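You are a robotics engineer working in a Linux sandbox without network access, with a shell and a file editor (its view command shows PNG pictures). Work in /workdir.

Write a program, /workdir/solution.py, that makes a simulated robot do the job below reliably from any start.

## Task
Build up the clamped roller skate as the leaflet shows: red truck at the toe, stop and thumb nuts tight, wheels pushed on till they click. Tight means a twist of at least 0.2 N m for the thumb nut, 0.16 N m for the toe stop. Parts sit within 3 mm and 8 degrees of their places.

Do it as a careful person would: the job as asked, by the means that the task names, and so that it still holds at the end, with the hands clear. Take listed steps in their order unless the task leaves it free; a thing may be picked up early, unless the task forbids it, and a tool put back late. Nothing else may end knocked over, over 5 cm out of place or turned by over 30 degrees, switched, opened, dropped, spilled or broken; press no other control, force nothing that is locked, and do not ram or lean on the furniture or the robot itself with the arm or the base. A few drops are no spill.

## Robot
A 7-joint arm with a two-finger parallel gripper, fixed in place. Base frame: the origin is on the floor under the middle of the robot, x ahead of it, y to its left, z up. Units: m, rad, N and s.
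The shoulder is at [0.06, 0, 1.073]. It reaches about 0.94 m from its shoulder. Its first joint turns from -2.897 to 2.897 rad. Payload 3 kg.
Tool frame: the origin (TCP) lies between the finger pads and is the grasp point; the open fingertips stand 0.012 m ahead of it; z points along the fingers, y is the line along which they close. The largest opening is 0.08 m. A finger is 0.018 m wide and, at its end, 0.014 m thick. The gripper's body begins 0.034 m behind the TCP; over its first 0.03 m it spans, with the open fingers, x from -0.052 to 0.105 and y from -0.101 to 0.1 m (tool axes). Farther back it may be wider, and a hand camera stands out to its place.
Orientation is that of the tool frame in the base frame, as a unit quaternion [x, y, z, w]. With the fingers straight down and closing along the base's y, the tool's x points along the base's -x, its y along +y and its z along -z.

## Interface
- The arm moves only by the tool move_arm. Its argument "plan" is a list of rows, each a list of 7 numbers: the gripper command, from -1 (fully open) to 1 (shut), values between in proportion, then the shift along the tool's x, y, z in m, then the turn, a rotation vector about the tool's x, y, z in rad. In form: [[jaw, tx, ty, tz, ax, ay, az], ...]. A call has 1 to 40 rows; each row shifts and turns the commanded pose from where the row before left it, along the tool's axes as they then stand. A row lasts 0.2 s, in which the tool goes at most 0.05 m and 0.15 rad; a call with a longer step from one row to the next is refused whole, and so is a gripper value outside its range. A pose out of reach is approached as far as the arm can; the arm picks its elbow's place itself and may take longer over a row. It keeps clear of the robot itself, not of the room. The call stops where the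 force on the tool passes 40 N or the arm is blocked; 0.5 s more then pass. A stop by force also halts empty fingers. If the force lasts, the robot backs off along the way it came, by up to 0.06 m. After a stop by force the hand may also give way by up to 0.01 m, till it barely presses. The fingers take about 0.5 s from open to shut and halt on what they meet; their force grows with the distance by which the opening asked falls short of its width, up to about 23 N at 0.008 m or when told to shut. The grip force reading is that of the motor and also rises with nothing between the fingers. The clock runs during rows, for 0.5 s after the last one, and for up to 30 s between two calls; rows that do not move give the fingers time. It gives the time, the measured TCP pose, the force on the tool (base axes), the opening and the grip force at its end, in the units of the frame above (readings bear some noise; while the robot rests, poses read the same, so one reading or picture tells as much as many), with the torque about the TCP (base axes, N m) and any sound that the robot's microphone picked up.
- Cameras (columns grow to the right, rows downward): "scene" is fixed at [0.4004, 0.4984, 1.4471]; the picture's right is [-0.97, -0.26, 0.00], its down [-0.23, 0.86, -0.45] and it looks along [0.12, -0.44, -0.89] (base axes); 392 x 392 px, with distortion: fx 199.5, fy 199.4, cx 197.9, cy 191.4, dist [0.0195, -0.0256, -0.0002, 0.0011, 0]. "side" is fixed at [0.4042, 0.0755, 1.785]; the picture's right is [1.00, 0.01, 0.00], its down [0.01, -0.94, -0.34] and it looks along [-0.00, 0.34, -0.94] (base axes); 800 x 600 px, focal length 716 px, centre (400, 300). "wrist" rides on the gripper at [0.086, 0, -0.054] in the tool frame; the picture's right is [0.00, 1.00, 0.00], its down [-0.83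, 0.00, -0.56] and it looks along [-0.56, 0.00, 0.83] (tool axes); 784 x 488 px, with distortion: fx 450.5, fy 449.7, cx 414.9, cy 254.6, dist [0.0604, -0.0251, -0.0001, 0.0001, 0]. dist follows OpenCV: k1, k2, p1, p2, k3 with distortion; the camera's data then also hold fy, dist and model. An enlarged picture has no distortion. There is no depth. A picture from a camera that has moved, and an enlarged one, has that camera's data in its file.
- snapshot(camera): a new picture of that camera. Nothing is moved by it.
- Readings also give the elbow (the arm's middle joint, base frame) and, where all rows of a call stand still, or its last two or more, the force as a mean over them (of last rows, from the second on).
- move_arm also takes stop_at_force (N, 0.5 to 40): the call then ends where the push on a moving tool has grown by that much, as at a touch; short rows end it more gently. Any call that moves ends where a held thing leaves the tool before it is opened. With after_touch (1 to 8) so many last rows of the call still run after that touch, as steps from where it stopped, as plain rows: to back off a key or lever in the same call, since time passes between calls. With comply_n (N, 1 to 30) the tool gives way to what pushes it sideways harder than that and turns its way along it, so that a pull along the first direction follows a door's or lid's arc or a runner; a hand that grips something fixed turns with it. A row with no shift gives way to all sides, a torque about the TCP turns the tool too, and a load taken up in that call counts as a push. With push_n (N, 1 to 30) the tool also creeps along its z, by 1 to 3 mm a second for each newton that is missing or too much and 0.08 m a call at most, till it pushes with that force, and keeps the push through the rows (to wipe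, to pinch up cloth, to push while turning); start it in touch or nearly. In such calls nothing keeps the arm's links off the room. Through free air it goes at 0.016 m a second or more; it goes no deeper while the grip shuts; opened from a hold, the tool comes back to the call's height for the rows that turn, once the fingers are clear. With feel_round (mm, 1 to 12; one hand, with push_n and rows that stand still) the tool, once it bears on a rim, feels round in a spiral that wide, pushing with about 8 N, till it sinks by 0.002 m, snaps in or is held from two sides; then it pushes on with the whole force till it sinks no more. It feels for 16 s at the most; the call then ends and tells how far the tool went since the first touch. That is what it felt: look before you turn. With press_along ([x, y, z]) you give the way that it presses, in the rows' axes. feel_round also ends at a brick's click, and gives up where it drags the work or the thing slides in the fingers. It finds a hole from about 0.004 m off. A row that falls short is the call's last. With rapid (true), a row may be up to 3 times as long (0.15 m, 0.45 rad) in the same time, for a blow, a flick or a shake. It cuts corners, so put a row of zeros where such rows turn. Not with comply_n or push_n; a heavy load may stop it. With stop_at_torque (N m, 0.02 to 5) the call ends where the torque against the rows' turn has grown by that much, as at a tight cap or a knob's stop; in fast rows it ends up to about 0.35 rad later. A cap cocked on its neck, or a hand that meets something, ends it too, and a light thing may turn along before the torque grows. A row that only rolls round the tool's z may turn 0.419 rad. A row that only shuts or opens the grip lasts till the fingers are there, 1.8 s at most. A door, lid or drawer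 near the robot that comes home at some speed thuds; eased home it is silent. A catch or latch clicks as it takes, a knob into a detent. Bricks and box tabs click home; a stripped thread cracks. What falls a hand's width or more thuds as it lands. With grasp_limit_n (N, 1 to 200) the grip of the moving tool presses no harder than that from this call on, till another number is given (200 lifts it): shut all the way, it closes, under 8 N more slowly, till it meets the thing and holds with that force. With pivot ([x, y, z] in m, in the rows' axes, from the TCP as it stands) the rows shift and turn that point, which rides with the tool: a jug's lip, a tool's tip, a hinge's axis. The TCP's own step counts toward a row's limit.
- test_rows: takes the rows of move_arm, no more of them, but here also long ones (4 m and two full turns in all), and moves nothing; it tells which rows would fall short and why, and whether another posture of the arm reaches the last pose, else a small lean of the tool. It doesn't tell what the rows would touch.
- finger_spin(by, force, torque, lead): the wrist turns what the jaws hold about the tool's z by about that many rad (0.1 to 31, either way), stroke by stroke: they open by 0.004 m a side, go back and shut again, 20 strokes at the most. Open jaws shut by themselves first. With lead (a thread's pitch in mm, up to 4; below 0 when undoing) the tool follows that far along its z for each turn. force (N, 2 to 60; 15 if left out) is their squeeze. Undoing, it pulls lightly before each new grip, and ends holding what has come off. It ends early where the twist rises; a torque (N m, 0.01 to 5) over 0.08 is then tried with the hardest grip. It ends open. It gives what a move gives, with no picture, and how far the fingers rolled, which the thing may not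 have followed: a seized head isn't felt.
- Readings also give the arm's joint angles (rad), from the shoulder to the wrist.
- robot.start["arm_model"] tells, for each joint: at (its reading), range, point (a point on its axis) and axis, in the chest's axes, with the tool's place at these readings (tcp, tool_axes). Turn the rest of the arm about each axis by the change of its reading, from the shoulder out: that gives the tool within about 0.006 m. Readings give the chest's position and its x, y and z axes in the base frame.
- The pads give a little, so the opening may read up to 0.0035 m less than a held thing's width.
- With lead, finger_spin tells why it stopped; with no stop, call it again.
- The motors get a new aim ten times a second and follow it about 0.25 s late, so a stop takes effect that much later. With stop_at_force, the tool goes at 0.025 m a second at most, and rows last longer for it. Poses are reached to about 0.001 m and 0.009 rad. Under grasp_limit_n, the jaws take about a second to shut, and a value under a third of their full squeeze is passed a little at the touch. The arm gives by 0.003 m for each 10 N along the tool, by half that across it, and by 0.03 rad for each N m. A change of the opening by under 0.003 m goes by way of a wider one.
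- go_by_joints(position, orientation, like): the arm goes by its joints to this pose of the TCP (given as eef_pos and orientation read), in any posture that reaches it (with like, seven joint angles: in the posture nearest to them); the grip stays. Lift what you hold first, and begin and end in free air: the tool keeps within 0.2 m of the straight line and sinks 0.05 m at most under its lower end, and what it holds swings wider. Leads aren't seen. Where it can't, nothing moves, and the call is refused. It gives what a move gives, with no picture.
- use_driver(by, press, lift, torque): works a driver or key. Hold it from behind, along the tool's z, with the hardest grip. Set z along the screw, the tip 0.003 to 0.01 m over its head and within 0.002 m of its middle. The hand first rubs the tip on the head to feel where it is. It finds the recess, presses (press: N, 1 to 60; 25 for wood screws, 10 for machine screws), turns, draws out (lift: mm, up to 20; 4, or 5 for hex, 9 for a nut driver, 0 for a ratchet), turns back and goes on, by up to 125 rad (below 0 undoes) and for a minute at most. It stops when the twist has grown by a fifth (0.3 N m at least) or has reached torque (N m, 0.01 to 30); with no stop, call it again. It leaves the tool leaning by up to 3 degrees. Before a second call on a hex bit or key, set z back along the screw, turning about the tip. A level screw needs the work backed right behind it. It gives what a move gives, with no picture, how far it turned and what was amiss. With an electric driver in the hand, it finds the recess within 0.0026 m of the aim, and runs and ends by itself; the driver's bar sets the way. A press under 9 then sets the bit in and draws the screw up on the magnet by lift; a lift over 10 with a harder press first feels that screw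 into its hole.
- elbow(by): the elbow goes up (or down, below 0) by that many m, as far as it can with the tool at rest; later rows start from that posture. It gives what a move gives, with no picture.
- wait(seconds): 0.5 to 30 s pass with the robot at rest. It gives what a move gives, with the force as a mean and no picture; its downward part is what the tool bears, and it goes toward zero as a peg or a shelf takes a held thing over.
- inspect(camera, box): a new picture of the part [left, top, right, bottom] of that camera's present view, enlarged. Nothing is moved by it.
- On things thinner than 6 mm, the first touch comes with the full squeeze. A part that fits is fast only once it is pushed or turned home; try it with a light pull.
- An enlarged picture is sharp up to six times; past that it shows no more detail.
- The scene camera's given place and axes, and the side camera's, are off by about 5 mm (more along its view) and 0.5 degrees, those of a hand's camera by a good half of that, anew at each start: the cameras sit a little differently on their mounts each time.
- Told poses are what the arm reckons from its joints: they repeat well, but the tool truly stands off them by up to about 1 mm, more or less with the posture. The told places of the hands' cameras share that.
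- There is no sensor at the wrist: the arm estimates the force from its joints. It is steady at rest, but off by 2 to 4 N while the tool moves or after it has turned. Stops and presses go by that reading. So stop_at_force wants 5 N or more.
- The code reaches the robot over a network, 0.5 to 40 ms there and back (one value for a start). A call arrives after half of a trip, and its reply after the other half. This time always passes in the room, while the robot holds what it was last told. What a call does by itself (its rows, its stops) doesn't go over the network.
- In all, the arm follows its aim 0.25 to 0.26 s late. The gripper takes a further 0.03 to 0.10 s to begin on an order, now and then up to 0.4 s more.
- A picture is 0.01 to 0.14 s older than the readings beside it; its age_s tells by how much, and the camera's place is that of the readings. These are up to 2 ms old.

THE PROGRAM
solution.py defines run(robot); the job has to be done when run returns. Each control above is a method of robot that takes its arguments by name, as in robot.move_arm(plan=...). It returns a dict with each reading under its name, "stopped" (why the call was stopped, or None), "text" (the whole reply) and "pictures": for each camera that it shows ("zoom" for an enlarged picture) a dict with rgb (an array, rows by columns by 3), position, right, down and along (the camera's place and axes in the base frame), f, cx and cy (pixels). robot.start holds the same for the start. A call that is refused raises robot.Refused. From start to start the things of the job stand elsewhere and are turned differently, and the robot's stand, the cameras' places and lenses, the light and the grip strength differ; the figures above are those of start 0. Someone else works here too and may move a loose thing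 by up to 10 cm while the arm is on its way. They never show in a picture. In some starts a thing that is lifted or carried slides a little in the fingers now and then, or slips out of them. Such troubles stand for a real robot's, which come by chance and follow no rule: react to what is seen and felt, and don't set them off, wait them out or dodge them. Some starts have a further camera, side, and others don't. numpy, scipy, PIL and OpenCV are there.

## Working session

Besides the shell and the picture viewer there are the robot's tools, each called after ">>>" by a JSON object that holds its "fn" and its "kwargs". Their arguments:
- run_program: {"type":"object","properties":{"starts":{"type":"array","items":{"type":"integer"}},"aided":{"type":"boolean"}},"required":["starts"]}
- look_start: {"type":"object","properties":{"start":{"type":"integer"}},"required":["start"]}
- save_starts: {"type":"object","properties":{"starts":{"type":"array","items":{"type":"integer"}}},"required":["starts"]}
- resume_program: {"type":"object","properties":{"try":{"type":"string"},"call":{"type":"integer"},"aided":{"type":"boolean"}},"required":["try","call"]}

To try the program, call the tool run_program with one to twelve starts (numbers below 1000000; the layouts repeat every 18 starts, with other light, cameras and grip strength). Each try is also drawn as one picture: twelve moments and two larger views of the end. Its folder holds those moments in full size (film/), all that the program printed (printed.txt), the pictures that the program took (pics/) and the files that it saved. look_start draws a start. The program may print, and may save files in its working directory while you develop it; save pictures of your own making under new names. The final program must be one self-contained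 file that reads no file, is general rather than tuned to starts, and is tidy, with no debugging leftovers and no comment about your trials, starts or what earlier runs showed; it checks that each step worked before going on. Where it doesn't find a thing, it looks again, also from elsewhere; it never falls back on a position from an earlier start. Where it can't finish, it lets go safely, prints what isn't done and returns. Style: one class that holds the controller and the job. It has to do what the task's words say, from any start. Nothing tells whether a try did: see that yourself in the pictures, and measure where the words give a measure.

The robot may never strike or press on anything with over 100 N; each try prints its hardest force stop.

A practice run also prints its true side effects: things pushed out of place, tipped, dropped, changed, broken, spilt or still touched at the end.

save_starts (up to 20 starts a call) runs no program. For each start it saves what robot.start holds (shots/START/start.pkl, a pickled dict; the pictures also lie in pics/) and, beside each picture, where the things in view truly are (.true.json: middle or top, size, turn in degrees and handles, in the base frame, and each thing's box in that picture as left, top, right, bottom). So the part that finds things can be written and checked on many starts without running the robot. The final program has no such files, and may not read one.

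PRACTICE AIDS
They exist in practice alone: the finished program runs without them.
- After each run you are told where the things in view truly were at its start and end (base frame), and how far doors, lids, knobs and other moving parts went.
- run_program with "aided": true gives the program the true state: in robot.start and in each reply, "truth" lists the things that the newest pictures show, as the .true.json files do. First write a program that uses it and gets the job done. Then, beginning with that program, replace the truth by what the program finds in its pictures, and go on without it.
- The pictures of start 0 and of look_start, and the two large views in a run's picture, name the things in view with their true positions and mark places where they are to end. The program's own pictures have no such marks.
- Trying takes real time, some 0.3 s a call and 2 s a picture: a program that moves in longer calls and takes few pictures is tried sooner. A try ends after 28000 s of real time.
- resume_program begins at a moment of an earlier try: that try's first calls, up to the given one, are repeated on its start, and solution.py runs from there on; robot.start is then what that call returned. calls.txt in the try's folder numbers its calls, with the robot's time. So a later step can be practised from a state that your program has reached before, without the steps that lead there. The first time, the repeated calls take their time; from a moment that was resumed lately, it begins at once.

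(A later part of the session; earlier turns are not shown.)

```bash
cd /workdir; ls; wc -l src/*.py; cat final.sh; cat mk.sh
```

```text
__pycache__
dev
final.sh
mk.sh
pics
runs
shots
solution.py
src
start0
  194 src/1_geometry.py
  103 src/2_models.py
  453 src/3_vision.py
   60 src/4_arm.py
  339 src/5_plan.py
  620 src/6_job.py
 1769 total
#!/bin/bash
cd /workdir; cat src/[1-6]*.py | grep -v "self\.log(" | python3 -c "
import sys,re
s=sys.stdin.read(); s=re.sub(r'\n{4,}','\n\n\n',s); open('solution.py','w').write(s)"; python3 -m py_compile solution.py; wc -l solution.py
python3 - <<'P'
import ast,re
s=open('/workdir/solution.py').read(); t=ast.parse(s)
names=set()
for n in t.body:
    if isinstance(n,(ast.FunctionDef,ast.ClassDef)): names.add(n.name)
    if isinstance(n,ast.ClassDef): names|={m.name for m in n.body if isinstance(m,ast.FunctionDef)}
    if isinstance(n,ast.Assign): names|={x.id for k in n.targets for x in ast.walk(k) if isinstance(x,ast.Name)}
    if isinstance(n,(ast.Import,ast.ImportFrom)): names|={(a.asname or a.name) for a in n.names}
print('unused:',[n for n in names if len(re.findall(r'\b'+n+r'\b',s))<2 and n not in('run','__init__')])
print('longest line',max(map(len,s.split('\n'))))
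P
#!/bin/bash
cd /workdir; echo "${1:-{\}}" | sed "s,\\\\,," > dev/opt.json; cat src/[1-6]*.py dev/wrap.py > solution.py; python3 -m py_compile solution.py; cat dev/opt.json
```

```bash
cd /workdir; cat src/1*.py src/2*.py
```

```text
"""Builds up the clamped roller skate in the leaflet's order.

Things are found by fitting edge models of them to pictures of the wrist camera, which is first
calibrated on the skate and the fingers. Grips and paths are chosen with a clearance model of the
hand. Each part is measured again in the fingers before it is set down, and looked at afterwards.
"""
import heapq
import math
from functools import lru_cache
from itertools import product
from types import SimpleNamespace as Record

import cv2
import numpy as np
from scipy import fft
from scipy.spatial import ConvexHull
from scipy.spatial.transform import Rotation

MM = 0.001
DEG = np.pi / 180
X, Y, Z = np.eye(3)


# ------------------------------------------------------------------------------------------ poses

def unit(v):
    v = np.asarray(v, float)
    return v / (length(v)[..., None] + 1e-12)


def length(v):
    return np.sqrt(np.einsum('...i,...i', v, v))


def cross(a, b):
    return a[..., [1, 2, 0]] * b[..., [2, 0, 1]] - a[..., [2, 0, 1]] * b[..., [1, 2, 0]]


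def angle(a, b):
    return np.arccos(np.clip(unit(a) @ unit(b), -1, 1))


def pose(place=(0, 0, 0), rotvec=(0, 0, 0)):
    turn = math.hypot(*rotvec)
    x, y, z = (float(part) / (turn or 1) for part in rotvec)
    c, s, k = math.cos(turn), math.sin(turn), 1 - math.cos(turn)
    return np.array([[c + k * x * x, k * x * y - s * z, k * x * z + s * y, place[0]],
                     [k * x * y + s * z, c + k * y * y, k * y * z - s * x, place[1]],
                     [k * x * z - s * y, k * y * z + s * x, c + k * z * z, place[2]], [0, 0, 0, 1]])


def turned(rotvec):
    return pose(rotvec=rotvec)


def frame(place, z, x=X):
    """The pose whose z is as given and whose x is as near to the given one as it can be."""
    z = unit(z)
    y = unit(np.cross(z, x if length(np.cross(z, x)) > 1e-3 else np.roll(x, 1)))
    T = pose(place)
    T[:3, :3] = np.column_stack([np.cross(y, z), y, z])
    return T


def inv(T):
    B = np.eye(4)
    B[:3, :3], B[:3, 3] = T[:3, :3].T, -T[:3, :3].T @ T[:3, 3]
    return B


def apply(T, points):
    return np.asarray(points) @ T[:3, :3].T + T[:3, 3]


def rotvec_of(T):
    return Rotation.from_matrix(T[:3, :3]).as_rotvec()


def heading(yaw):
    return np.array([np.cos(yaw), np.sin(yaw), 0.0])


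def hand_down(place, yaw):
    """The tool pose with the fingers straight down and the camera looking toward yaw."""
    return frame(place, -Z, -heading(yaw))


# ----------------------------------------------------------------------------------------- shapes

def circle(r, z, at=(0, 0), n=32):
    a = np.arange(n) * 2 * np.pi / n
    return np.column_stack([at[0] + r * np.cos(a), at[1] + r * np.sin(a), np.full(n, z)]) * MM


def lathe(profile, at=(0, 0), n=32):
    return np.vstack([circle(r, z, at, n) for r, z in profile])


def block(xs, ys, zs):
    return np.array(list(product(xs, ys, zs))) * MM


def prism(outline, *heights):
    return np.array([(x, y, z) for z in heights for x, y in outline]) * MM


def mirrored(half):
    return half + [(x, -y) for x, y in half[::-1] if y]


def loop(points):
    return np.stack([points, np.roll(points, 1, 0)], 1)


def along_lines(lines, step):
    """Evenly spaced points on straight lines, with the lines' directions."""
    run = lines[:, 1] - lines[:, 0]
    size = length(run)
    total = np.cumsum(size)
    s = np.arange(step / 2, total[-1], step)
    k = np.searchsorted(total, s)
    return lines[k, 1] - run[k] * ((total[k] - s) / size[k])[:, None], unit(run)[k]


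def make_piece(points):
    """A convex piece: its corners, its faces' planes, and its edges with the faces beside them."""
    hull = ConvexHull(points)
    ends, faces = [], []
    for f, (corners, others) in enumerate(zip(hull.simplices, hull.neighbors)):
        for k, g in enumerate(others):
            if f < g and hull.equations[f, :3] @ hull.equations[g, :3] < 0.99999:
                ends.append(points[np.delete(corners, k)])
                faces.append(hull.equations[[f, g]])
    faces, centre = np.array(faces), (points.min(0) + points.max(0)) / 2
    return Record(corners=points[hull.vertices], triangles=points[hull.simplices], ends=np.array(ends),
                  planes=np.unique(hull.equations.round(6), axis=0), faces=faces, centre=centre,
                  sharp=(faces[:, 0, :3] * faces[:, 1, :3]).sum(1) < 0.8, radius=length(points - centre).max())


def skin_of(pieces, step):
    """Points all over the pieces' faces, about step apart."""
    points = []
    for a, b, c in np.vstack([p.triangles for p in pieces]):
        n = int(max(length(b - a), length(c - a), length(c - b)) / step * 1.3) + 1
        i, j = np.nonzero(np.add.outer(np.arange(n + 1), np.arange(n + 1)) <= n)
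        points.append(a + np.outer(i / n, b - a) + np.outer(j / n, c - a))
    points = np.vstack([p.corners for p in pieces] + points)
    return points[np.unique(np.round(points / step), axis=0, return_index=True)[1]]


def make_shape(pieces, marks=(), grain=2 * MM, step=3 * MM):
    """A union of convex pieces. marks are lines on its faces, each set with the face's normal.
    grain spaces the points on its edges, step those on its skin."""
    pieces = [make_piece(p) for p in pieces]
    corners = np.vstack([p.corners for p in pieces])
    centre = (corners.min(0) + corners.max(0)) / 2
    return Record(pieces=pieces, marks=marks, corners=corners, centre=centre, grain=grain,
                  radius=length(corners - centre).max(), skin=skin_of(pieces, step))


def hides(shape, T, points, eye):
    """Which of the points the shape, standing at T, hides from the eye."""
    back = inv(T)
    points, eye = apply(back, points), apply(back, eye)
    rays, hidden = unit(points - eye), np.zeros(len(points), bool)
    for piece in shape.pieces:
        middle = piece.centre - eye
        near = ~hidden & (middle @ middle - (rays @ middle) ** 2 < piece.radius ** 2)
        if near.any():
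            a = points[near] @ piece.planes[:, :3].T + piece.planes[:, 3] + 0.15 * MM
            b = piece.planes[:, :3] @ eye + piece.planes[:, 3] + 0.15 * MM
            t = a / np.where(a == b, 1e-12, a - b)
            hidden[near] = np.where(b <= a, t, 0).max(1).clip(0) < np.where(b > a, t, 1).min(1).clip(None, 1)
    return hidden


def may_hide(shape, T, points, eye):
    """Whether the shape at T comes near the lines of sight to the points."""
    rays, skin = unit(points - eye), apply(T, shape.skin[::1 + len(shape.skin) // 400]) - eye
    middle = unit(rays.mean(0))
    return ((unit(skin) @ middle > (rays @ middle).min()) & (length(skin) < length(points - eye).max())).any()


def contour(shape, eye):
    """Points and directions of the edges that show from the eye, all in the shape's frame."""
    lines = [m for m, normal in shape.marks if unit(eye - m[0, 0]) @ normal > 0.15]
    for piece in shape.pieces:
        front = piece.faces[..., :3] @ eye + piece.faces[..., 3] > 0
        lines.append(piece.ends[(front[:, 0] != front[:, 1]) | (piece.sharp & front[:, 0])])
    points, runs = along_lines(np.vstack(lines), shape.grain)
    seen = ~hides(shape, np.eye(4), points, eye)
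    return points[seen], runs[seen]


# ------------------------------------------------------------------------- the things (sizes in mm)

# The skate's frame lies on its plate midway between the kingpins, with x toward the toe.
KINGPIN, CUP, BOSS = 47, 87, 122
PIN_TOP, BOSS_TOP, TABLE = 60.8, 19.3, -130.2
PLATE_HEIGHT = 0.868
PLATE = mirrored([(-107.5, 12), (-105.5, 18), (-101.5, 22), (-95.5, 23.6), (90, 27.4), (128, 14), (134, 9), (137, 0)])
SOLE = [(-134, 0), (-131, 15), (-120, 28), (-100, 34), (-60, 38), (-20, 41), (20, 47), (50, 50), (70, 48.5), (90, 43),
        (108, 33), (122, 21), (134, 4), (135, -10), (131, -23), (120, -36), (100, -47), (65, -51.5), (20, -47),
        (-15, -39), (-45, -36.5), (-75, -37), (-100, -35), (-120, -28), (-131, -15)]
SKATE = make_shape(
    [lathe(profile, (end * x, 0)) for end in (1, -1) for x, profile in (
        (KINGPIN, [(16, 0), (13.5, 10.3)]), (KINGPIN, [(4, 10.3), (4, PIN_TOP - 1.2), (3, PIN_TOP)]),
        (CUP, [(9.5, 0), (9.5, 16.3)]))]
    + [lathe([(12.5, 0), (12, BOSS_TOP)], (BOSS, 0)), prism(PLATE, 0, -5)],
    [(loop(circle(r, z, (x, 0))), Z) for r, z, x in ((6.1, 16.3, CUP), (6.1, 16.3, -CUP), (5.7, BOSS_TOP, BOSS))])
OUTLINE = np.vstack([loop(prism(PLATE, 0)), loop(prism(SOLE, 0))])
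BOOT = make_shape([np.vstack([prism(SOLE, -3, -14), prism(np.multiply(SOLE, (0.97, 0.96)), -40),
                              block((-120, 45), (-38, 38), [-64]), block((-110, -20), (-28, 28), [-92])]),
                   lathe([(20, TABLE), (20, -80)], (-75, 0), 12), lathe([(19, TABLE), (19, -50)], (85, 0), 12)])
BASE = make_shape([block((-130, 130), (-65, 65), (TABLE, TABLE + 8))]
                  + [lathe([(7, TABLE + 8), (7, TABLE + 12)], at, 6) for at in product((-111, 111), (-50, 50))])

# A parts board's frame lies on the middle of its top, with the wheels' rails toward -x.
BOARD = make_shape(
    [block((-165, 165), (-85, 85), (-8, 0)), lathe([(12, 0), (12, 20)], (85, 0), 16)]
    + [block((x - 3, x + 3), (-75, 75), (0, 4)) for x in (-140, -102)]
    + [block((106, 118), (y - 5, y + 5), (0, 30)) for y in (-26, 26)]
    + [lathe([(7, 0), (7, 10)], (25, 0), 12)], grain=4 * MM)
BOARD_OUTLINE = np.vstack([loop(prism([(-x, -y), (x, -y), (x, y), (-x, y)], 0)) + X * at * MM
                           for x, y, at in ((165, 85, 0), (3, 75, -140), (3, 75, -102))])
STOP_HOLDER = make_shape([lathe([(11, 0), (11, 18)], (25, -55), 12)])
# The posts and the peg that bear a truck, with a margin, and a washer's stand in the washer's frame.
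TRUCK_STAND = make_shape([block((104.5, 119.5), (y - 6.5, y + 6.5), (0, 30)) for y in (-26, 26)]
                         + [lathe([(3.5, 20), (3.5, 30)], (85, 0), 8)])
WASHER_STAND = make_shape([lathe([(7, -10), (7, 0)], n=12), lathe([(3.5, 0), (3.5, 6)], n=8)])

# The leaflet's frame lies on the table under the middle of its front edge.
LEAFLET = make_shape([np.vstack([block((0, 3), (-210, 210), [3]), block((151, 154), (-210, 210), [263])])],
                     grain=5 * MM, step=7 * MM)


def rims(radius, bottom, top):
    return [(loop(circle(radius, bottom)), -Z), (loop(circle(radius, top)), Z)]


def hanger(profile):
    return lathe(profile, n=24)[:, [0, 2, 1]] + np.array([27, 0, 18]) * MM


# A part's frame lies on its hole or stem, at the end that goes on first, and it goes on along -z.
WASHER = make_shape([lathe([(12.9, 0), (12.9, 4)])], rims(4.5, 0, 4))
BARREL = make_shape([lathe([(12, 0), (12, 12)])], rims(4.5, 0, 12))
CONE = make_shape([lathe([(12, 0), (9.85, 12)])], rims(4.5, 0, 12))
NUT = make_shape([lathe([(9, 0), (9, 4)]), lathe([(13.2, 4), (13.2, 16)])], rims(4.3, 0, 16))
STOP = make_shape([lathe([(3, 0), (4, 1), (4, 12)], n=16), lathe([(17, 12), (20, 17), (20, 30.3), (19, 32.6), (17.2, 33.8)])],
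                  rims(17.2, 12, 33.8)[1:])
WHEEL = make_shape([lathe([(17, 0), (27.2, 1), (28, 3.4), (28, 26.6), (27.2, 29), (17, 30)], n=40)],
                   rims(17, 0, 30) + rims(11, 0, 30) + rims(5.6, 0, 30)[:1], grain=3 * MM)
RING = [lathe([(13.5, 0), (13.5, 7)])]
PIVOT = [block((10, 44), (-8.75, 8.75), (0, 7)), lathe([(2.5, -20), (3.6, -19), (3.6, 0)], (40, 0), 16)]
STEM_TIP = np.array([40, 0, -20]) * MM
HANGER = [hanger([(6.15, -40), (7.8, -20), (8.15, 0), (7.8, 20), (6.15, 40)]),
          hanger([(3, -61), (4, -60), (4, 60), (3, 61)]), block((22.8, 31.2), (-13.9, 13.9), (0, 18))]
TRUCK = make_shape(RING + PIVOT + HANGER, rims(4.9, 0, 7), grain=3 * MM)

# In the order in which they are sought. band is the stretch of the axis along which the pads hold a
# part, width its width there, and sure the score above which a fit of it needs no rival.
KINDS = {name: Record(name=name, shape=shape, colour=colour, count=count, sure=sure,
                      band=np.multiply(band, MM), width=width * MM)
         for name, shape, colour, count, sure, band, width in (
             ('wheel', WHEEL, 'orange', 4, 0.5, (3, 27), 56),
             ('toe stop', STOP, 'teal', 1, 0.5, (15.5, 31), 40),
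             ('red truck', TRUCK, 'red', 1, 0.42, (0, 7), 27),
             ('blue cushion', BARREL, 'blue', 2, 0.5, (0, 12), 24),
             ('yellow cushion', CONE, 'yellow', 2, 0.5, (0, 8), 24),
             ('thumb nut', NUT, 'black', 2, 0.5, (4, 16), 26.4),
             ('silver truck', TRUCK, 'metal', 1, 0.42, (0, 7), 27),
             ('washer', WASHER, 'metal', 4, 0.55, (0, 4), 25.8))}

# One finger in the tool's frame, with its pad's face at y = 0.
FINGER = make_shape([block((-8.7, 8.7), (-0.5, 14), (-6, 12)),
                     np.vstack([block((-8.7, 8.7), (1, 14), [-6]), block((-10.5, 10.5), (1, 26), (-20, -36))])])
# The rest of the hand: its body, the box on it, its cable, the flange, the last link, the camera and its stalk.
HAND = make_shape([np.vstack([block((-19, 19), (-96, 96), [-33.7]), block((-19.5, 19.5), (-101, 101), [-40]),
                              block((-22, 22), (-101, 101), [-102])]),
                   block((-53, -19), (-17, 17), (-46.5, -85)), block((-6, 6), (44, 101), (-102, -124)),
                   lathe([(33, -88), (33, -104)], n=8),
                   np.vstack([lathe([(47, -104), (49, -165)], n=10), block((-39, 39), [-45], (-104, -152)),
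                              block((-33, 33), [-89], (-105, -134))]),
                   apply(pose(np.array([86, 0, -54]) * MM, -Y * 34 * DEG), block((-13, 13), (-13, 13), (0.5, -30))),
                   np.vstack([block([20], (-10, 10), (-88, -104)), block([85], (-10, 10), (-62, -84))])], step=10 * MM)
# The wrist, round its centre, with z along the tool's and x away from the last joint.
WRIST = [lathe([(56, -50), (56, 60), (50, 128)], n=10)[:, [0, 2, 1]], lathe([(49, 50), (49, -84)], (-88, 0), 10)]
# Where the dark pads end on the side toward the camera, with the hand wide open.
PAD_LINES = np.array([line for side in (1, -1) for line in (
    [(8.5, side * 49.3, -4), (8.5, side * 49.3, 7)], [(8.5, side * 41, 9.58), (8.5, side * 48, 9.78)])]) * MM
PAD_EDGES = Record(pieces=[], marks=[(PAD_LINES, X)], grain=0.7 * MM)


def fingers(tool, gap):
    return [(FINGER, tool @ turned(Z * half_turn) @ pose(Y * gap / 2)) for half_turn in (0, np.pi)]
```

```bash
cd /workdir; cat src/3*.py
```

```text
# --------------------------------------------------------------------------------------- pictures

def make_view(picture, correction, tool, gap):
    """An undistorted picture with the pose of its camera, as told and as corrected."""
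    K = np.array([[picture['f'], 0, picture['cx'] - 0.5],
                  [0, picture.get('fy', picture['f']), picture['cy'] - 0.5], [0, 0, 1]])
    rgb, border = np.ascontiguousarray(picture['rgb'], np.uint8), 3
    if picture.get('dist') is not None:
        maps = cv2.initUndistortRectifyMap(K, np.array(picture['dist'], float), None, K, rgb.shape[1::-1], cv2.CV_32FC1)
        rgb, border = cv2.remap(rgb, *maps, cv2.INTER_CUBIC, borderMode=cv2.BORDER_REPLICATE), 12
    told = frame(picture['position'], picture['along'], picture['right'])
    return Record(focal=K.diagonal()[:2], middle=K[:2, 2], size=np.array(rgb.shape[1::-1]), rgb=rgb, blurs={},
                  border=border, told=told, T=told @ correction, tool=tool, screens=fingers(tool, gap))


def project(view, points):
    c = (np.asarray(points) - view.T[:3, 3]) @ view.T[:3, :3]
    return c[..., :2] / np.maximum(c[..., 2:], 1e-3) * view.focal + view.middle


def inside(view, uv):
    return ((uv > view.border) & (uv < view.size - 1 - view.border)).all(-1)


def sample(image, uv):
    uv = uv.astype(np.float32)
    return cv2.remap(image, uv[..., 0], uv[..., 1], cv2.INTER_LINEAR, borderMode=cv2.BORDER_REPLICATE)


def blur(image, sigma):
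    return cv2.GaussianBlur(image.astype(np.float32), (0, 0), sigma)


def split_colours(rgb):
    """Brightness, red against blue, and green against both."""
    r, g, b = np.moveaxis(rgb, -1, 0)
    return (r + g + b) / 3, (r - b) / (r + g + b + 40), (2 * g - r - b) / (r + g + b + 40)


def tones(view, level=0):
    """The picture that edges are sought in, each level blurred twice as much as the one before."""
    if level not in view.blurs:
        light, warm, green = split_colours(blur(view.rgb, 0.9 * 2 ** level))
        view.blurs[level] = np.dstack([0.3 * np.sqrt(light + 4), 3 * warm, 2 * green])
    return view.blurs[level]


def silhouette(view, things, level=0.0):
    """Where the things, as (shape, pose), cover the picture with pieces that rise above the level."""
    mask = np.zeros(view.size[::-1], np.uint8)
    for shape, T in things:
        for piece in shape.pieces:
            points = apply(T, piece.corners if piece.radius < 0.1 else shape.skin)
            points = points[apply(inv(view.T), points)[:, 2] > 0.02]
            if len(points) and points[:, 2].max() > level:
                cv2.fillConvexPoly(mask, cv2.convexHull(np.rint(project(view, points)).astype(np.int32)), 1)
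    return mask


def ramp(x, zero, one):
    return np.clip((x - zero) / (one - zero), 0, 1)


def white_balance(views):
    """The gains that bring the commonest colour, the bench's wood, to a set tone."""
    pixels = np.vstack([view.rgb[::4, ::4].reshape(-1, 3) for view in views]).astype(np.float32)
    hues = np.column_stack(split_colours(pixels)[1:])
    return np.float32([165, 128, 90]) / np.median(pixels[length(hues - np.median(hues, 0)) < 0.03], 0)


def likeness(view, colour, gains):
    """How much each pixel looks like the colour, from 0 to 1."""
    light, warm, green = split_colours(blur(view.rgb, max(0.9, view.focal[0] / 1200)) * gains)
    if colour == 'blue':
        return ramp(warm, 0.02, -0.06) * ramp(green, 0, -0.04)
    if colour == 'teal':
        return ramp(warm, 0.04, -0.04) * ramp(green, 0.03, 0.07)
    if colour == 'yellow':
        return ramp(warm, 0.12, 0.2) * ramp(green, 0.03, 0.07)
    if colour == 'orange':
        return ramp(warm, 0.25, 0.32) * ramp(green, -0.06, -0.1) * ramp(green + 0.6 * warm, -0.03, 0.03)
    if colour == 'red':
        return ramp(green, -0.08, -0.14) * ramp(green + 0.6 * warm, 0.03, -0.03)
    plain = ramp(abs(green), 0.06, 0.03) * ramp(warm, -0.06, -0.02)
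    if colour == 'black':
        return plain * ramp(light + 300 * warm, 125, 95) * ramp(warm, 0.24, 0.18)
    grey = plain * ramp(warm + light / 4000, 0.21, 0.14) * ramp(light, 35, 60) * ramp(green, -0.03, -0.012)
    return np.maximum(grey, ramp(view.rgb.min(2).astype(np.float32), 215, 235))


# ---------------------------------------------------------------------------------- fitting shapes

def find_edges(view, uv, normal, reach):
    """How far along each normal the likeliest step in the picture lies (px), and how high it is."""
    level = int(np.clip(np.log2(reach / 4), 0, 3))
    s, gap = np.linspace(-1, 1, 21) * reach, 1.2 * 2 ** level
    line, across = uv[:, None] + normal[:, None] * s[:, None], normal[:, None] * gap
    image = tones(view, level)
    g = length(sample(image, line + across) - sample(image, line - across))
    peak = (g[:, 1:-1] >= g[:, :-2]) & (g[:, 1:-1] >= g[:, 2:])
    k = np.argmax(peak * np.sqrt(g[:, 1:-1]) * np.exp(-0.7 * (s[1:-1] / reach) ** 2), 1) + 1
    i = np.arange(len(uv))
    a, b, c = g[i, k - 1], g[i, k], g[i, k + 1]
    fine = np.clip(0.5 * (a - c) / np.minimum(a - 2 * b + c, -1e-6), -0.5, 0.5)
    return s[k] + fine * (s[1] - s[0]), b * peak[i, k - 1]


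def edge_errors(shape, T, view, reach, screens):
    """The offsets (m) of the picture's edges from those of the shape at T, and their derivatives
    by a shift and turn of the shape and of the camera, each in its own frame."""
    eye = view.T[:3, 3]
    local, runs = contour(shape, apply(inv(T), eye))
    points = apply(T, local)
    uv = project(view, points)
    seen = inside(view, uv)
    for other, at in screens:
        if seen.any():
            seen[seen] = ~hides(other, at, points[seen], eye)
    if seen.sum() < 5:
        return None
    local, runs, points, uv = local[seen], runs[seen], points[seen], uv[seen]
    normal = unit(project(view, points + runs @ T[:3, :3].T * 1e-4) - uv)[:, ::-1] * [1, -1]
    c = apply(inv(view.T), points)
    scale = view.focal[0] / c[:, 2]
    reach_px = max(2.5, reach * scale.mean())
    offset, height = find_edges(view, uv, normal, reach_px)
    slope = np.column_stack([normal, -(normal * c[:, :2]).sum(1) / c[:, 2]])
    own = slope @ view.T[:3, :3].T @ T[:3, :3]
    strength, spread = ramp(height, 0.04, 0.22), 0.7 if reach > 2.5 * MM else 0.4
    return Record(offset=offset / scale, weight=strength / (1 + (offset / (spread * reach_px)) ** 2) ** 2,
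                  by_shape=np.hstack([own, cross(local, own)]), by_camera=-np.hstack([slope, cross(c, slope)]),
                  support=strength * np.exp(-(offset / max(1.0, 0.3 * reach_px)) ** 2))


def guess(T, shifts, turns, axes=np.eye(4), about=(0, 0, 0)):
    """A pose to start a fit from, with how far it may be off along (mm) and round (degrees) the axes."""
    own, sway = T[:3, :3].T @ axes[:3, :3], np.zeros((6, 6))
    sway[:3, :3], sway[3:, 3:] = own * np.multiply(shifts, MM), own * np.multiply(turns, DEG)
    sway[:3, 3:] = np.cross(about, sway[3:, 3:].T).T
    return Record(T=T, sway=sway, moved=np.zeros(6))


def fit_step(shape, fit, views, reach, screens):
    """Scores a fit by the edges that the pictures bear out, and moves it toward them within its sway."""
    normal, pull, support = np.eye(6), -fit.moved, [np.zeros(5)]
    for view, hiding in zip(views, screens):
        e = edge_errors(shape, fit.T, view, reach, hiding)
        if e:
            J = e.by_shape @ fit.sway
            weight = e.weight / (2 * (0.2 * MM + reach / 6) ** 2)
            normal, pull = normal + J.T @ (J * weight[:, None]), pull + J.T @ (weight * e.offset)
            support.append(e.support)
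    change, support = np.linalg.solve(normal, pull), np.concatenate(support)
    step = fit.sway @ change
    fit.T, fit.moved = fit.T @ pose(step[:3], step[3:]), fit.moved + change
    fit.score, fit.merit, fit.seen = support.mean(), (support - 0.25).sum(), len(support) - 5


def colour_inside(shape, T, view, mask):
    """The mask's sum over the shape's silhouette and the silhouette's known area, in square mm."""
    corners = [np.rint(project(view, apply(T, piece.corners))).clip(-2000, 2000).astype(np.int32) for piece in shape.pieces]
    low, high = np.vstack(corners).min(0).clip(0), np.vstack(corners).max(0).clip(0) + 1
    part = mask[low[1]:high[1], low[0]:high[0]]
    if not part.size:
        return np.zeros(2)
    cover = np.zeros(part.shape, np.uint8)
    for uv in corners:
        cv2.fillConvexPoly(cover, cv2.convexHull(uv - low), 1)
    values = part[(cover > 0) & np.isfinite(part)]
    return np.array([values.sum(), len(values)]) * (length(T[:3, 3] - view.T[:3, 3]) / view.focal[0] / MM) ** 2


def best_fit(shape, fits, views, reaches, screens=(), masks=()):
    """Fits every guess with ever shorter reaches (mm), dropping the worse half after each.
    With masks of the shape's colour, covering that colour counts too."""
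    around = apply(fits[0].T, shape.centre) + block(*[(-1, 0, 1)] * 3) / MM * (shape.radius + 10 * MM)
    screens = [[s for s in [*view.screens, *screens] if may_hide(*s, around, view.T[:3, 3])] for view in views]
    for n, reach in enumerate(reaches):
        for fit in fits:
            fit_step(shape, fit, views, reach * MM, screens)
            if n and masks:
                total, area = sum(colour_inside(shape, fit.T, view, mask) for view, mask in zip(views, masks))
                fit.colour = total / (area + 1)
                fit.merit += (total - 0.4 * area) / (4 * shape.grain / MM)
        fits = sorted(fits, key=lambda fit: -fit.merit)[:max(3, len(fits) // 2) if n else None]
    return fits[0]


def search_flat(views, lines, where, half, yaws, cell):
    """The poses near where at which a level outline matches the views best, best first."""
    n = fft.next_fast_len(int(2 * (half + length(lines).max()) / cell))
    ticks = (np.arange(2 * n) - n + 0.5) * cell / 2
    grid = apply(where, np.stack([*np.meshgrid(ticks, ticks), np.zeros((2 * n, 2 * n))], -1))
    field = np.zeros((n, n), np.complex64)
    for view in views:
        uv = project(view, grid)
        down, right = np.gradient(sample(tones(view), uv), axis=(0, 1))
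        edge = ((right + 1j * down) ** 2).sum(-1) * inside(view, uv)
        edge /= abs(edge) + 0.003
        field += cv2.resize(blur(np.dstack([edge.real, edge.imag]), 1.5), (n, n), interpolation=cv2.INTER_AREA) @ [1, 1j]
    spectrum, (points, runs) = fft.fft2(field), along_lines(lines, cell / 2)
    points, runs = points[:, :2] @ [1, 1j], runs[:, :2] @ [1, 1j]
    spots = ticks[::2] + cell / 4
    best, best_yaw = np.full((n, n), -1.0), np.zeros((n, n))
    for yaw in yaws:
        at, kernel = points * np.exp(1j * yaw) / cell, np.zeros((n, n), np.complex64)
        np.add.at(kernel, (np.rint(at.imag).astype(int), np.rint(at.real).astype(int)), -(runs * np.exp(1j * yaw)) ** 2)
        score = fft.ifft2(spectrum * fft.fft2(kernel).conj()).real / len(points) / len(views)
        best_yaw[score > best] = yaw
        best = np.maximum(best, score)
    best[np.maximum.outer(abs(spots), abs(spots)) > half] = -1
    return [where @ pose([spots[c], spots[r], 0], Z * best_yaw[r, c]) for r, c in peaks(best, 5, -1)]


def peaks(field, apart, least):
    """The rows and columns of the field's local maxima above least, highest first."""
    rows, cols = np.nonzero((field == cv2.dilate(field, np.ones((apart, apart)))) & (field > least))
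    return [(rows[k], cols[k]) for k in np.argsort(-field[rows, cols])[:40]]


def shift_by_pads(view):
    """The shift of the camera that best puts dark inside the pads' edges and light outside."""
    points, runs = along_lines(PAD_LINES, 1.5 * MM)
    outward = np.where(abs(runs[:, 2:]) > 0.5, np.sign(points[:, 1:2]) * Y, Z) * 0.4 * MM
    shifts = block(np.arange(-9, 9, 0.6), np.arange(-9, 9, 0.6), np.arange(-14, 14.5))
    light, score = tones(view)[..., 0].copy(), 0
    for side in (1, -1):
        c = apply(inv(view.told) @ view.tool, points + side * outward) - shifts[:, None]
        score = score + side * sample(light, c[..., :2] / c[..., 2:] * view.focal + view.middle)
    return shifts[np.argmax(np.sqrt(score.clip(0)).sum(1))]


def calibrate(views, skate, correction):
    """Fits the skate's pose and the correction of the camera's pose to the views, and returns both."""
    error = np.r_[correction[:3, 3], rotvec_of(correction)]
    prior = np.diag((0.3 * MM / np.array([1, 1, 1, 1e-5, 1e-5, 1, 0.005, 0.005, 0.005, 0.006, 0.006, 0.006])) ** 2)
    for reach in np.array([3, 3, 2, 2, 1.5, 1, 1, 0.7, 0.7]) * MM:
        normal, pull = prior.copy(), -prior @ np.r_[np.zeros(6), error]
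        for view in views:
            view.T = view.told @ pose(error[:3], error[3:])
            for e, moves in ((edge_errors(SKATE, skate, view, reach, view.screens), 1),
                             (edge_errors(PAD_EDGES, view.tool, view, reach / 2, []), 0)):
                if e:
                    J = np.hstack([e.by_shape * moves, e.by_camera])
                    normal += 0.05 * J.T @ (J * e.weight[:, None])
                    pull += 0.05 * J.T @ (e.weight * e.offset)
        change = np.linalg.solve(normal, pull)
        skate, error = skate @ pose(change[:3], Z * change[5]), error + change[6:]
    return skate, pose(error[:3], error[3:])


# ------------------------------------------------------------------------------ finding loose parts

def mask_of(kind, view, gains, screens, level):
    """Where the picture has the part's colour. It is NaN where screens may hide a part at that level."""
    mask = likeness(view, kind.colour, gains)
    mask[cv2.dilate(silhouette(view, [*view.screens, *screens], level), np.ones((5, 5))) > 0] = np.nan
    return mask


def change_of(view, earlier):
    """Where the picture differs from an earlier one taken from the same place."""
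    rays = np.dstack([*np.meshgrid(*map(np.arange, view.size)), np.ones(view.size[::-1])])
    rays[..., :2] = (rays[..., :2] - view.middle) / view.focal
    before = sample(tones(earlier, 1), project(earlier, apply(view.T, 0.3 * rays)))
    return np.float32(ramp(length(tones(view, 1) - before), 0.15, 0.35))


def spots_of(views, masks, plane, radius):
    """Places on the plane where most pictures show a patch of about that radius in their masks."""
    cell = 3
    grid = apply(plane, block(np.arange(-210, 330, cell), np.arange(-540, 540, cell), [0])).reshape(180, -1, 3)
    votes, count = 0, 1
    for view, mask in zip(views, masks):
        uv = project(view, grid)
        flat = np.where(inside(view, uv), sample(mask, uv), np.nan)
        votes, count = votes + np.nan_to_num(flat), count + ~np.isnan(flat)
    share, sigma = votes / count * (count > 2), radius / MM / cell / 2
    field = blur(share, sigma) - 0.8 * blur(share, 3 * sigma)
    return [grid[k] for k in peaks(field, int(3 * sigma) | 1, max(0.04, field.max() / 4))]


def outlines_of(shape):
    """Evenly spread directions, and 64 points on the shape's edges as they show from each."""
    if not hasattr(shape, 'outlines'):
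        k = np.arange(150)
        rise = 1 - (2 * k + 1) / len(k)
        ways = np.column_stack([np.sqrt(1 - rise ** 2) * np.cos(2.4 * k), np.sqrt(1 - rise ** 2) * np.sin(2.4 * k), rise])
        edges = [np.hstack(contour(shape, shape.centre + 0.3 * way)) for way in ways]
        edges = np.float32([e[np.linspace(0, len(e) - 1, 64).astype(int)] for e in edges])
        shape.outlines = ways, edges[..., :3] - np.float32(shape.centre), edges[..., 3:]
    return shape.outlines


def patch_of(view, mask, centre, half):
    """A square round centre as the view shows it, at two pixels to the millimetre. Gives its pose,
    its distance, and side by side the edges that run in each of six directions and the mask."""
    T = frame(centre, centre - view.T[:3, 3], view.T[:3, 0])
    ticks = np.arange(-half, half, 0.5 * MM)
    uv = project(view, apply(T, np.stack([*np.meshgrid(ticks, ticks), np.zeros((len(ticks),) * 2)], -1)))
    far, known = length(centre - view.T[:3, 3]), inside(view, uv)
    down, right = np.gradient(sample(tones(view, int(view.focal[0] * MM / far > 4)), uv), axis=(0, 1))
    edge = ((right + 1j * down) ** 2).sum(-1) * known
    edge /= abs(edge) + 0.003
    layers = [(-2 * (edge * np.exp(-1j * k * np.pi / 3)).real - abs(edge)).clip(0) for k in range(6)]
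    return T, far, np.hstack([*layers, np.nan_to_num(np.where(known, sample(mask, uv), np.nan), nan=0.3)])


def rough_poses(shape, centre, views, masks, floor, spread):
    """Poses near centre that suit the views' edges and masks, found by many random climbs."""
    dice, (ways, edges, runs) = np.random.default_rng(0), outlines_of(shape)
    half, many = shape.radius + 3 * spread, 3 if shape is TRUCK else 1
    skin = np.float32(dice.permutation(shape.skin[abs(shape.skin[:, 1]) < 40 * MM])[:32] - shape.centre)
    patches = [patch_of(view, mask, centre, half) for view, mask in zip(views, masks)]
    places, turns = dice.normal(0, spread, (2000 * many, 3)), Rotation.random(2000 * many, dice)
    for keep, size in zip((160, 130, 110, 90, 70, 60, 50, 40, 30, 20, 14, 8), np.geomspace(3, 0.7, 12)):
        R = turns.as_matrix().astype(np.float32)
        score = -30 * (floor - centre[2] - places[:, 2] - (R[:, 2] @ skin.T).min(1)).clip(0)
        for T, far, layers in patches:
            own, side = R.transpose(0, 2, 1) @ np.float32(T[:3, :3]), len(layers)
            k = np.argmin(own[..., 2] @ ways.T, 1)
            c = np.concatenate([edges[k] @ own, skin @ own], 1) + np.float32(places @ T[:3, :3])[:, None]
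            uv = ((c[..., :2] / (1 + c[..., 2:] / np.float32(far)) + np.float32(half)) * 2000).clip(0, side - 1)
            x, y = np.moveaxis(runs[k] @ own[..., :2], -1, 0)
            uv[:, :64, 0] += np.rint(np.arctan2(y, x) * (6 / np.pi)).astype(int) % 6 * side
            uv[:, 64:, 0] += 6 * side
            seen = sample(blur(layers, 1.6 * size), uv)
            score += (np.tanh(seen[:, :64] * (1 + 1.5 * size)).mean(1) + 0.7 * seen[:, 64:].mean(1)) / len(views)
        score = score.reshape(-1, 10)
        best = (np.arange(len(score)) * 10 + score.argmax(1))[np.argsort(-score.max(1))[:keep * many]].repeat(10)
        jolt = dice.normal(0, size * MM, (len(best), 6)) * (np.arange(len(best)) % 10 > 0)[:, None]
        places = places[best] + 0.6 * jolt[:, :3]
        turns = Rotation.from_rotvec(jolt[:, 3:] / min(shape.radius * 0.7, 20 * MM)) * turns[best]
    return [pose(centre + place, turn) @ pose(-shape.centre) for place, turn in zip(places[::10], turns.as_rotvec()[::10])]


def fit_part(kind, centre, views, masks, screens, floor, known=()):
    """The best pose of a part near centre, trying the known poses and those turned over too."""
    shape = kind.shape
    poses = rough_poses(shape, centre, views, masks, floor, 2 * MM + shape.radius / 10)
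    poses += [*known, *(T @ pose(Z * kind.band.sum(), Y * np.pi) for T in poses[:2])]
    poses = [T for T in poses if apply(T, shape.corners)[:, 2].min() > floor - 6 * MM] or poses
    fit = best_fit(shape, [guess(T, 4, 12, about=shape.centre) for T in poses], views,
                   [2.5, 2.5, 2, 2, 1.5, 1.5, 1.2, 1.2], screens, masks)
    if shape is TRUCK:
        return fit
    ends = [frame(middle, way * np.sign(fit.T[2, 2])) @ pose(-Z * kind.band.mean())
            for middle in [apply(fit.T, Z * kind.band.mean())] for way in (Z, -Z)] * int(abs(fit.T[2, 2]) > 0.97)
    fits = [guess(T, 3, 0.5) for T in ends] + [guess(T, 3, 5) for T in (fit.T, fit.T @ pose(Z * kind.band.sum(), Y * np.pi))]
    return best_fit(shape, fits, views, [2, 1.5, 1.2, 1.2], screens, masks)


def right_way_round(kind, T, views, before):
    """Of the two poses of a part whose ends are shaped alike, the one with z up or toward a wheel's
    dark cap. Where the views do not show a wheel's faces well, it is taken to point as in the pose before."""
    vote = T[2, 2] if kind.shape is WASHER or kind.shape is BARREL else 0.02 * T[:3, 2] @ before[:3, 2] * (kind.shape is WHEEL)
    for view, (z, sign) in product(views, ((0, -1), (30, 1)) * (kind.shape is WHEEL)):
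        facing = unit(apply(inv(T), view.T[:3, 3]) - Z * z * MM)[2] * sign
        hub, rim = (project(view, apply(T, circle(r, z))) for r in (8.5, 14))
        if facing > 0.3 and inside(view, rim).mean() > 0.6:
            vote += (facing - 0.3) * sign * (0.4 - np.median(sample(view.rgb, hub[None])) / (np.median(sample(view.rgb, rim[None])) + 1))
    return T if vote >= 0 else T @ pose(Z * kind.band.sum(), Y * np.pi)


def middle_of(part):
    return apply(part.T, part.kind.shape.centre)


def make_part(kind, T, score=1.0):
    """A part at T. lead is how far it must be drawn before it is free."""
    return Record(kind=kind, T=T, score=score, lead=np.zeros(3))


def find_parts(kind, count, views, masks, screens, floor, parts, known, spots):
    """Makes the parts of a kind up to count, seeking first in the known poses and then at the spots."""
    shape = kind.shape
    for T, centre in [(T, apply(T, shape.centre)) for T in known] + [(None, spot) for spot in spots]:
        sure = [middle_of(part) for part in parts if part.score > kind.sure]
        if len(sure) >= count:
            break
        showing = [(view, mask) for view, mask in zip(views, masks) if inside(view, project(view, centre))
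                   and np.isfinite(sample(mask, project(view, centre)[None, None]))]
        if len(showing) < 2 or any(length(centre - other) < shape.radius for other in sure):
            continue
        near, own = zip(*sorted(showing, key=lambda pair: length(pair[0].T[:3, 3] - centre))[:3])
        fit = (fit_part(kind, centre, near, own, screens, floor) if T is None else
               best_fit(shape, [guess(T, 1.5, 2)], near, [3, 2, 1.5, 1.2], screens, own))
        part = make_part(kind, fit.T, fit.score)
        twins = [other for other in parts if length(middle_of(other) - middle_of(part)) < shape.radius]
        if fit.score > 0.2 and fit.colour > 0.4 and all(other.score < fit.score for other in twins):
            parts = [other for other in parts if not any(other is twin for twin in twins)] + [part]
    return sorted(parts, key=lambda part: -part.score)[:count]


def find_furniture(views, skate):
    """The poses of the left and the right parts board and of the leaflet."""
    screens, found = [(BOOT, skate), (SKATE, skate)], []
    for side in (1, -1):
        where = skate @ pose(np.array([0, side * 205, TABLE + 8]) * MM)
        poses = search_flat(views, BOARD_OUTLINE, where, 0.08, np.arange(-30, 31, 1.5) * DEG, 2.5 * MM)
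        found.append(best_fit(BOARD, [guess(T, (5, 5, 0.3), (0, 0, 2)) for T in poses[:3]], views, [5, 3, 2, 2], screens))
    where = skate @ pose(np.array([230, 0, TABLE + 3]) * MM)
    poses = search_flat(views, block([0], (-210, 210), [0])[None], where, 0.1, np.arange(-20, 21) * DEG, 2.5 * MM)
    fits = [guess(T @ pose([0, y * MM, -3 * MM]), (5, 20, 0.5), (0, 0, 2)) for T in poses[:3] for y in range(-60, 61, 20)]
    return [*found, best_fit(LEAFLET, fits, views, [15, 10, 6, 4, 3, 2], screens)]


def homes_of(shape, boards):
    """The poses in which the boards hold parts of that shape."""
    homes = []
    for board, inward in zip(boards, (-1, 1)):
        if shape is WASHER:
            homes += [board @ pose(place) for place in block([25], (0, 55 * inward), [10])]
        if shape is WHEEL:
            homes += [board @ frame(place + Y * inward * 15 * MM, -inward * Y) for place in block([-121], (-40, 40), [28])]
        if shape is TRUCK:
            homes += [board @ pose(np.array([85, 0, 20]) * MM)]
    return homes


def fit_held(kind, held, view):
    """The pose of a part in the fingers. Since it was at held it may have slid, or turned as the pads shut."""
    shape, truck, shifty = kind.shape, kind.shape is TRUCK, kind.shape is TRUCK or kind.shape is CONE
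    axis, down = np.array([27, 0, 18]) * MM, unit(Z - view.tool[2, :3]) * [1, 0, 1]

    def fit_from(pitches, rolls, slides, shifts, turns):
        fits = []
        for pitch, roll, slide in product(pitches, rolls, slides):
            H = pose(slide) @ PAD @ turned(Y * pitch * DEG) @ inv(PAD) @ held @ pose(axis, Y * roll * DEG) @ pose(-axis)
            fits.append(guess(view.tool @ H, shifts, turns, view.tool, apply(inv(H), PAD[:3, 3])))
        return best_fit(shape, fits, [view], [3, 2.5, 2, 1.5, 1.2, 1, 1, 0.7])

    fit = fit_from([0], [0], np.outer((0, 3, 6, 9), down) * MM, (1, 0.4, 2), (2, 4 if shifty else 1.5, 2))
    if fit.score < (0.5 if shifty else 0.25):
        wide = fit_from(range(-30, 31, 10), range(-24, 25, 8) if truck else [0], block((-4, 0, 4), [0], (0, 5)), (3, 0.5, 3), 6)
        if wide.score > fit.score + 0.1 and wide.merit > fit.merit:
            return wide
    return fit


def fit_on_seat(kind, goal, entry, views, masks, screens):
    """The best pose of a part that is at the goal or caught on the way there. A truck may also lie askew."""
    shape, reaches = kind.shape, [2.5, 2.5, 2, 1.5, 1.5, 1, 1]
    fits = [guess(goal @ pose(Z * way), (0.8, 0.8, 2), 3) for way in np.arange(MM, entry + 3 * MM, 3 * MM)]
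    fit = best_fit(shape, fits, views, reaches, screens, masks)
    if shape is TRUCK and fit.score < 0.35:
        turns = product((-12, 0, 12), (-9, 0), (-18, -6, 6, 18))
        tilted = best_fit(shape, [guess(goal @ pose(Z * 4 * MM, np.multiply(turn, DEG)), 2, 6) for turn in turns],
                          views, [4, 3, *reaches], screens, masks)
        askew = fit_part(kind, apply(goal, shape.centre), views, masks, screens, goal[2, 3] - 30 * MM, [tilted.T])
        return askew if askew.score > 0.35 and askew.colour > 0.7 else fit
    return fit
```

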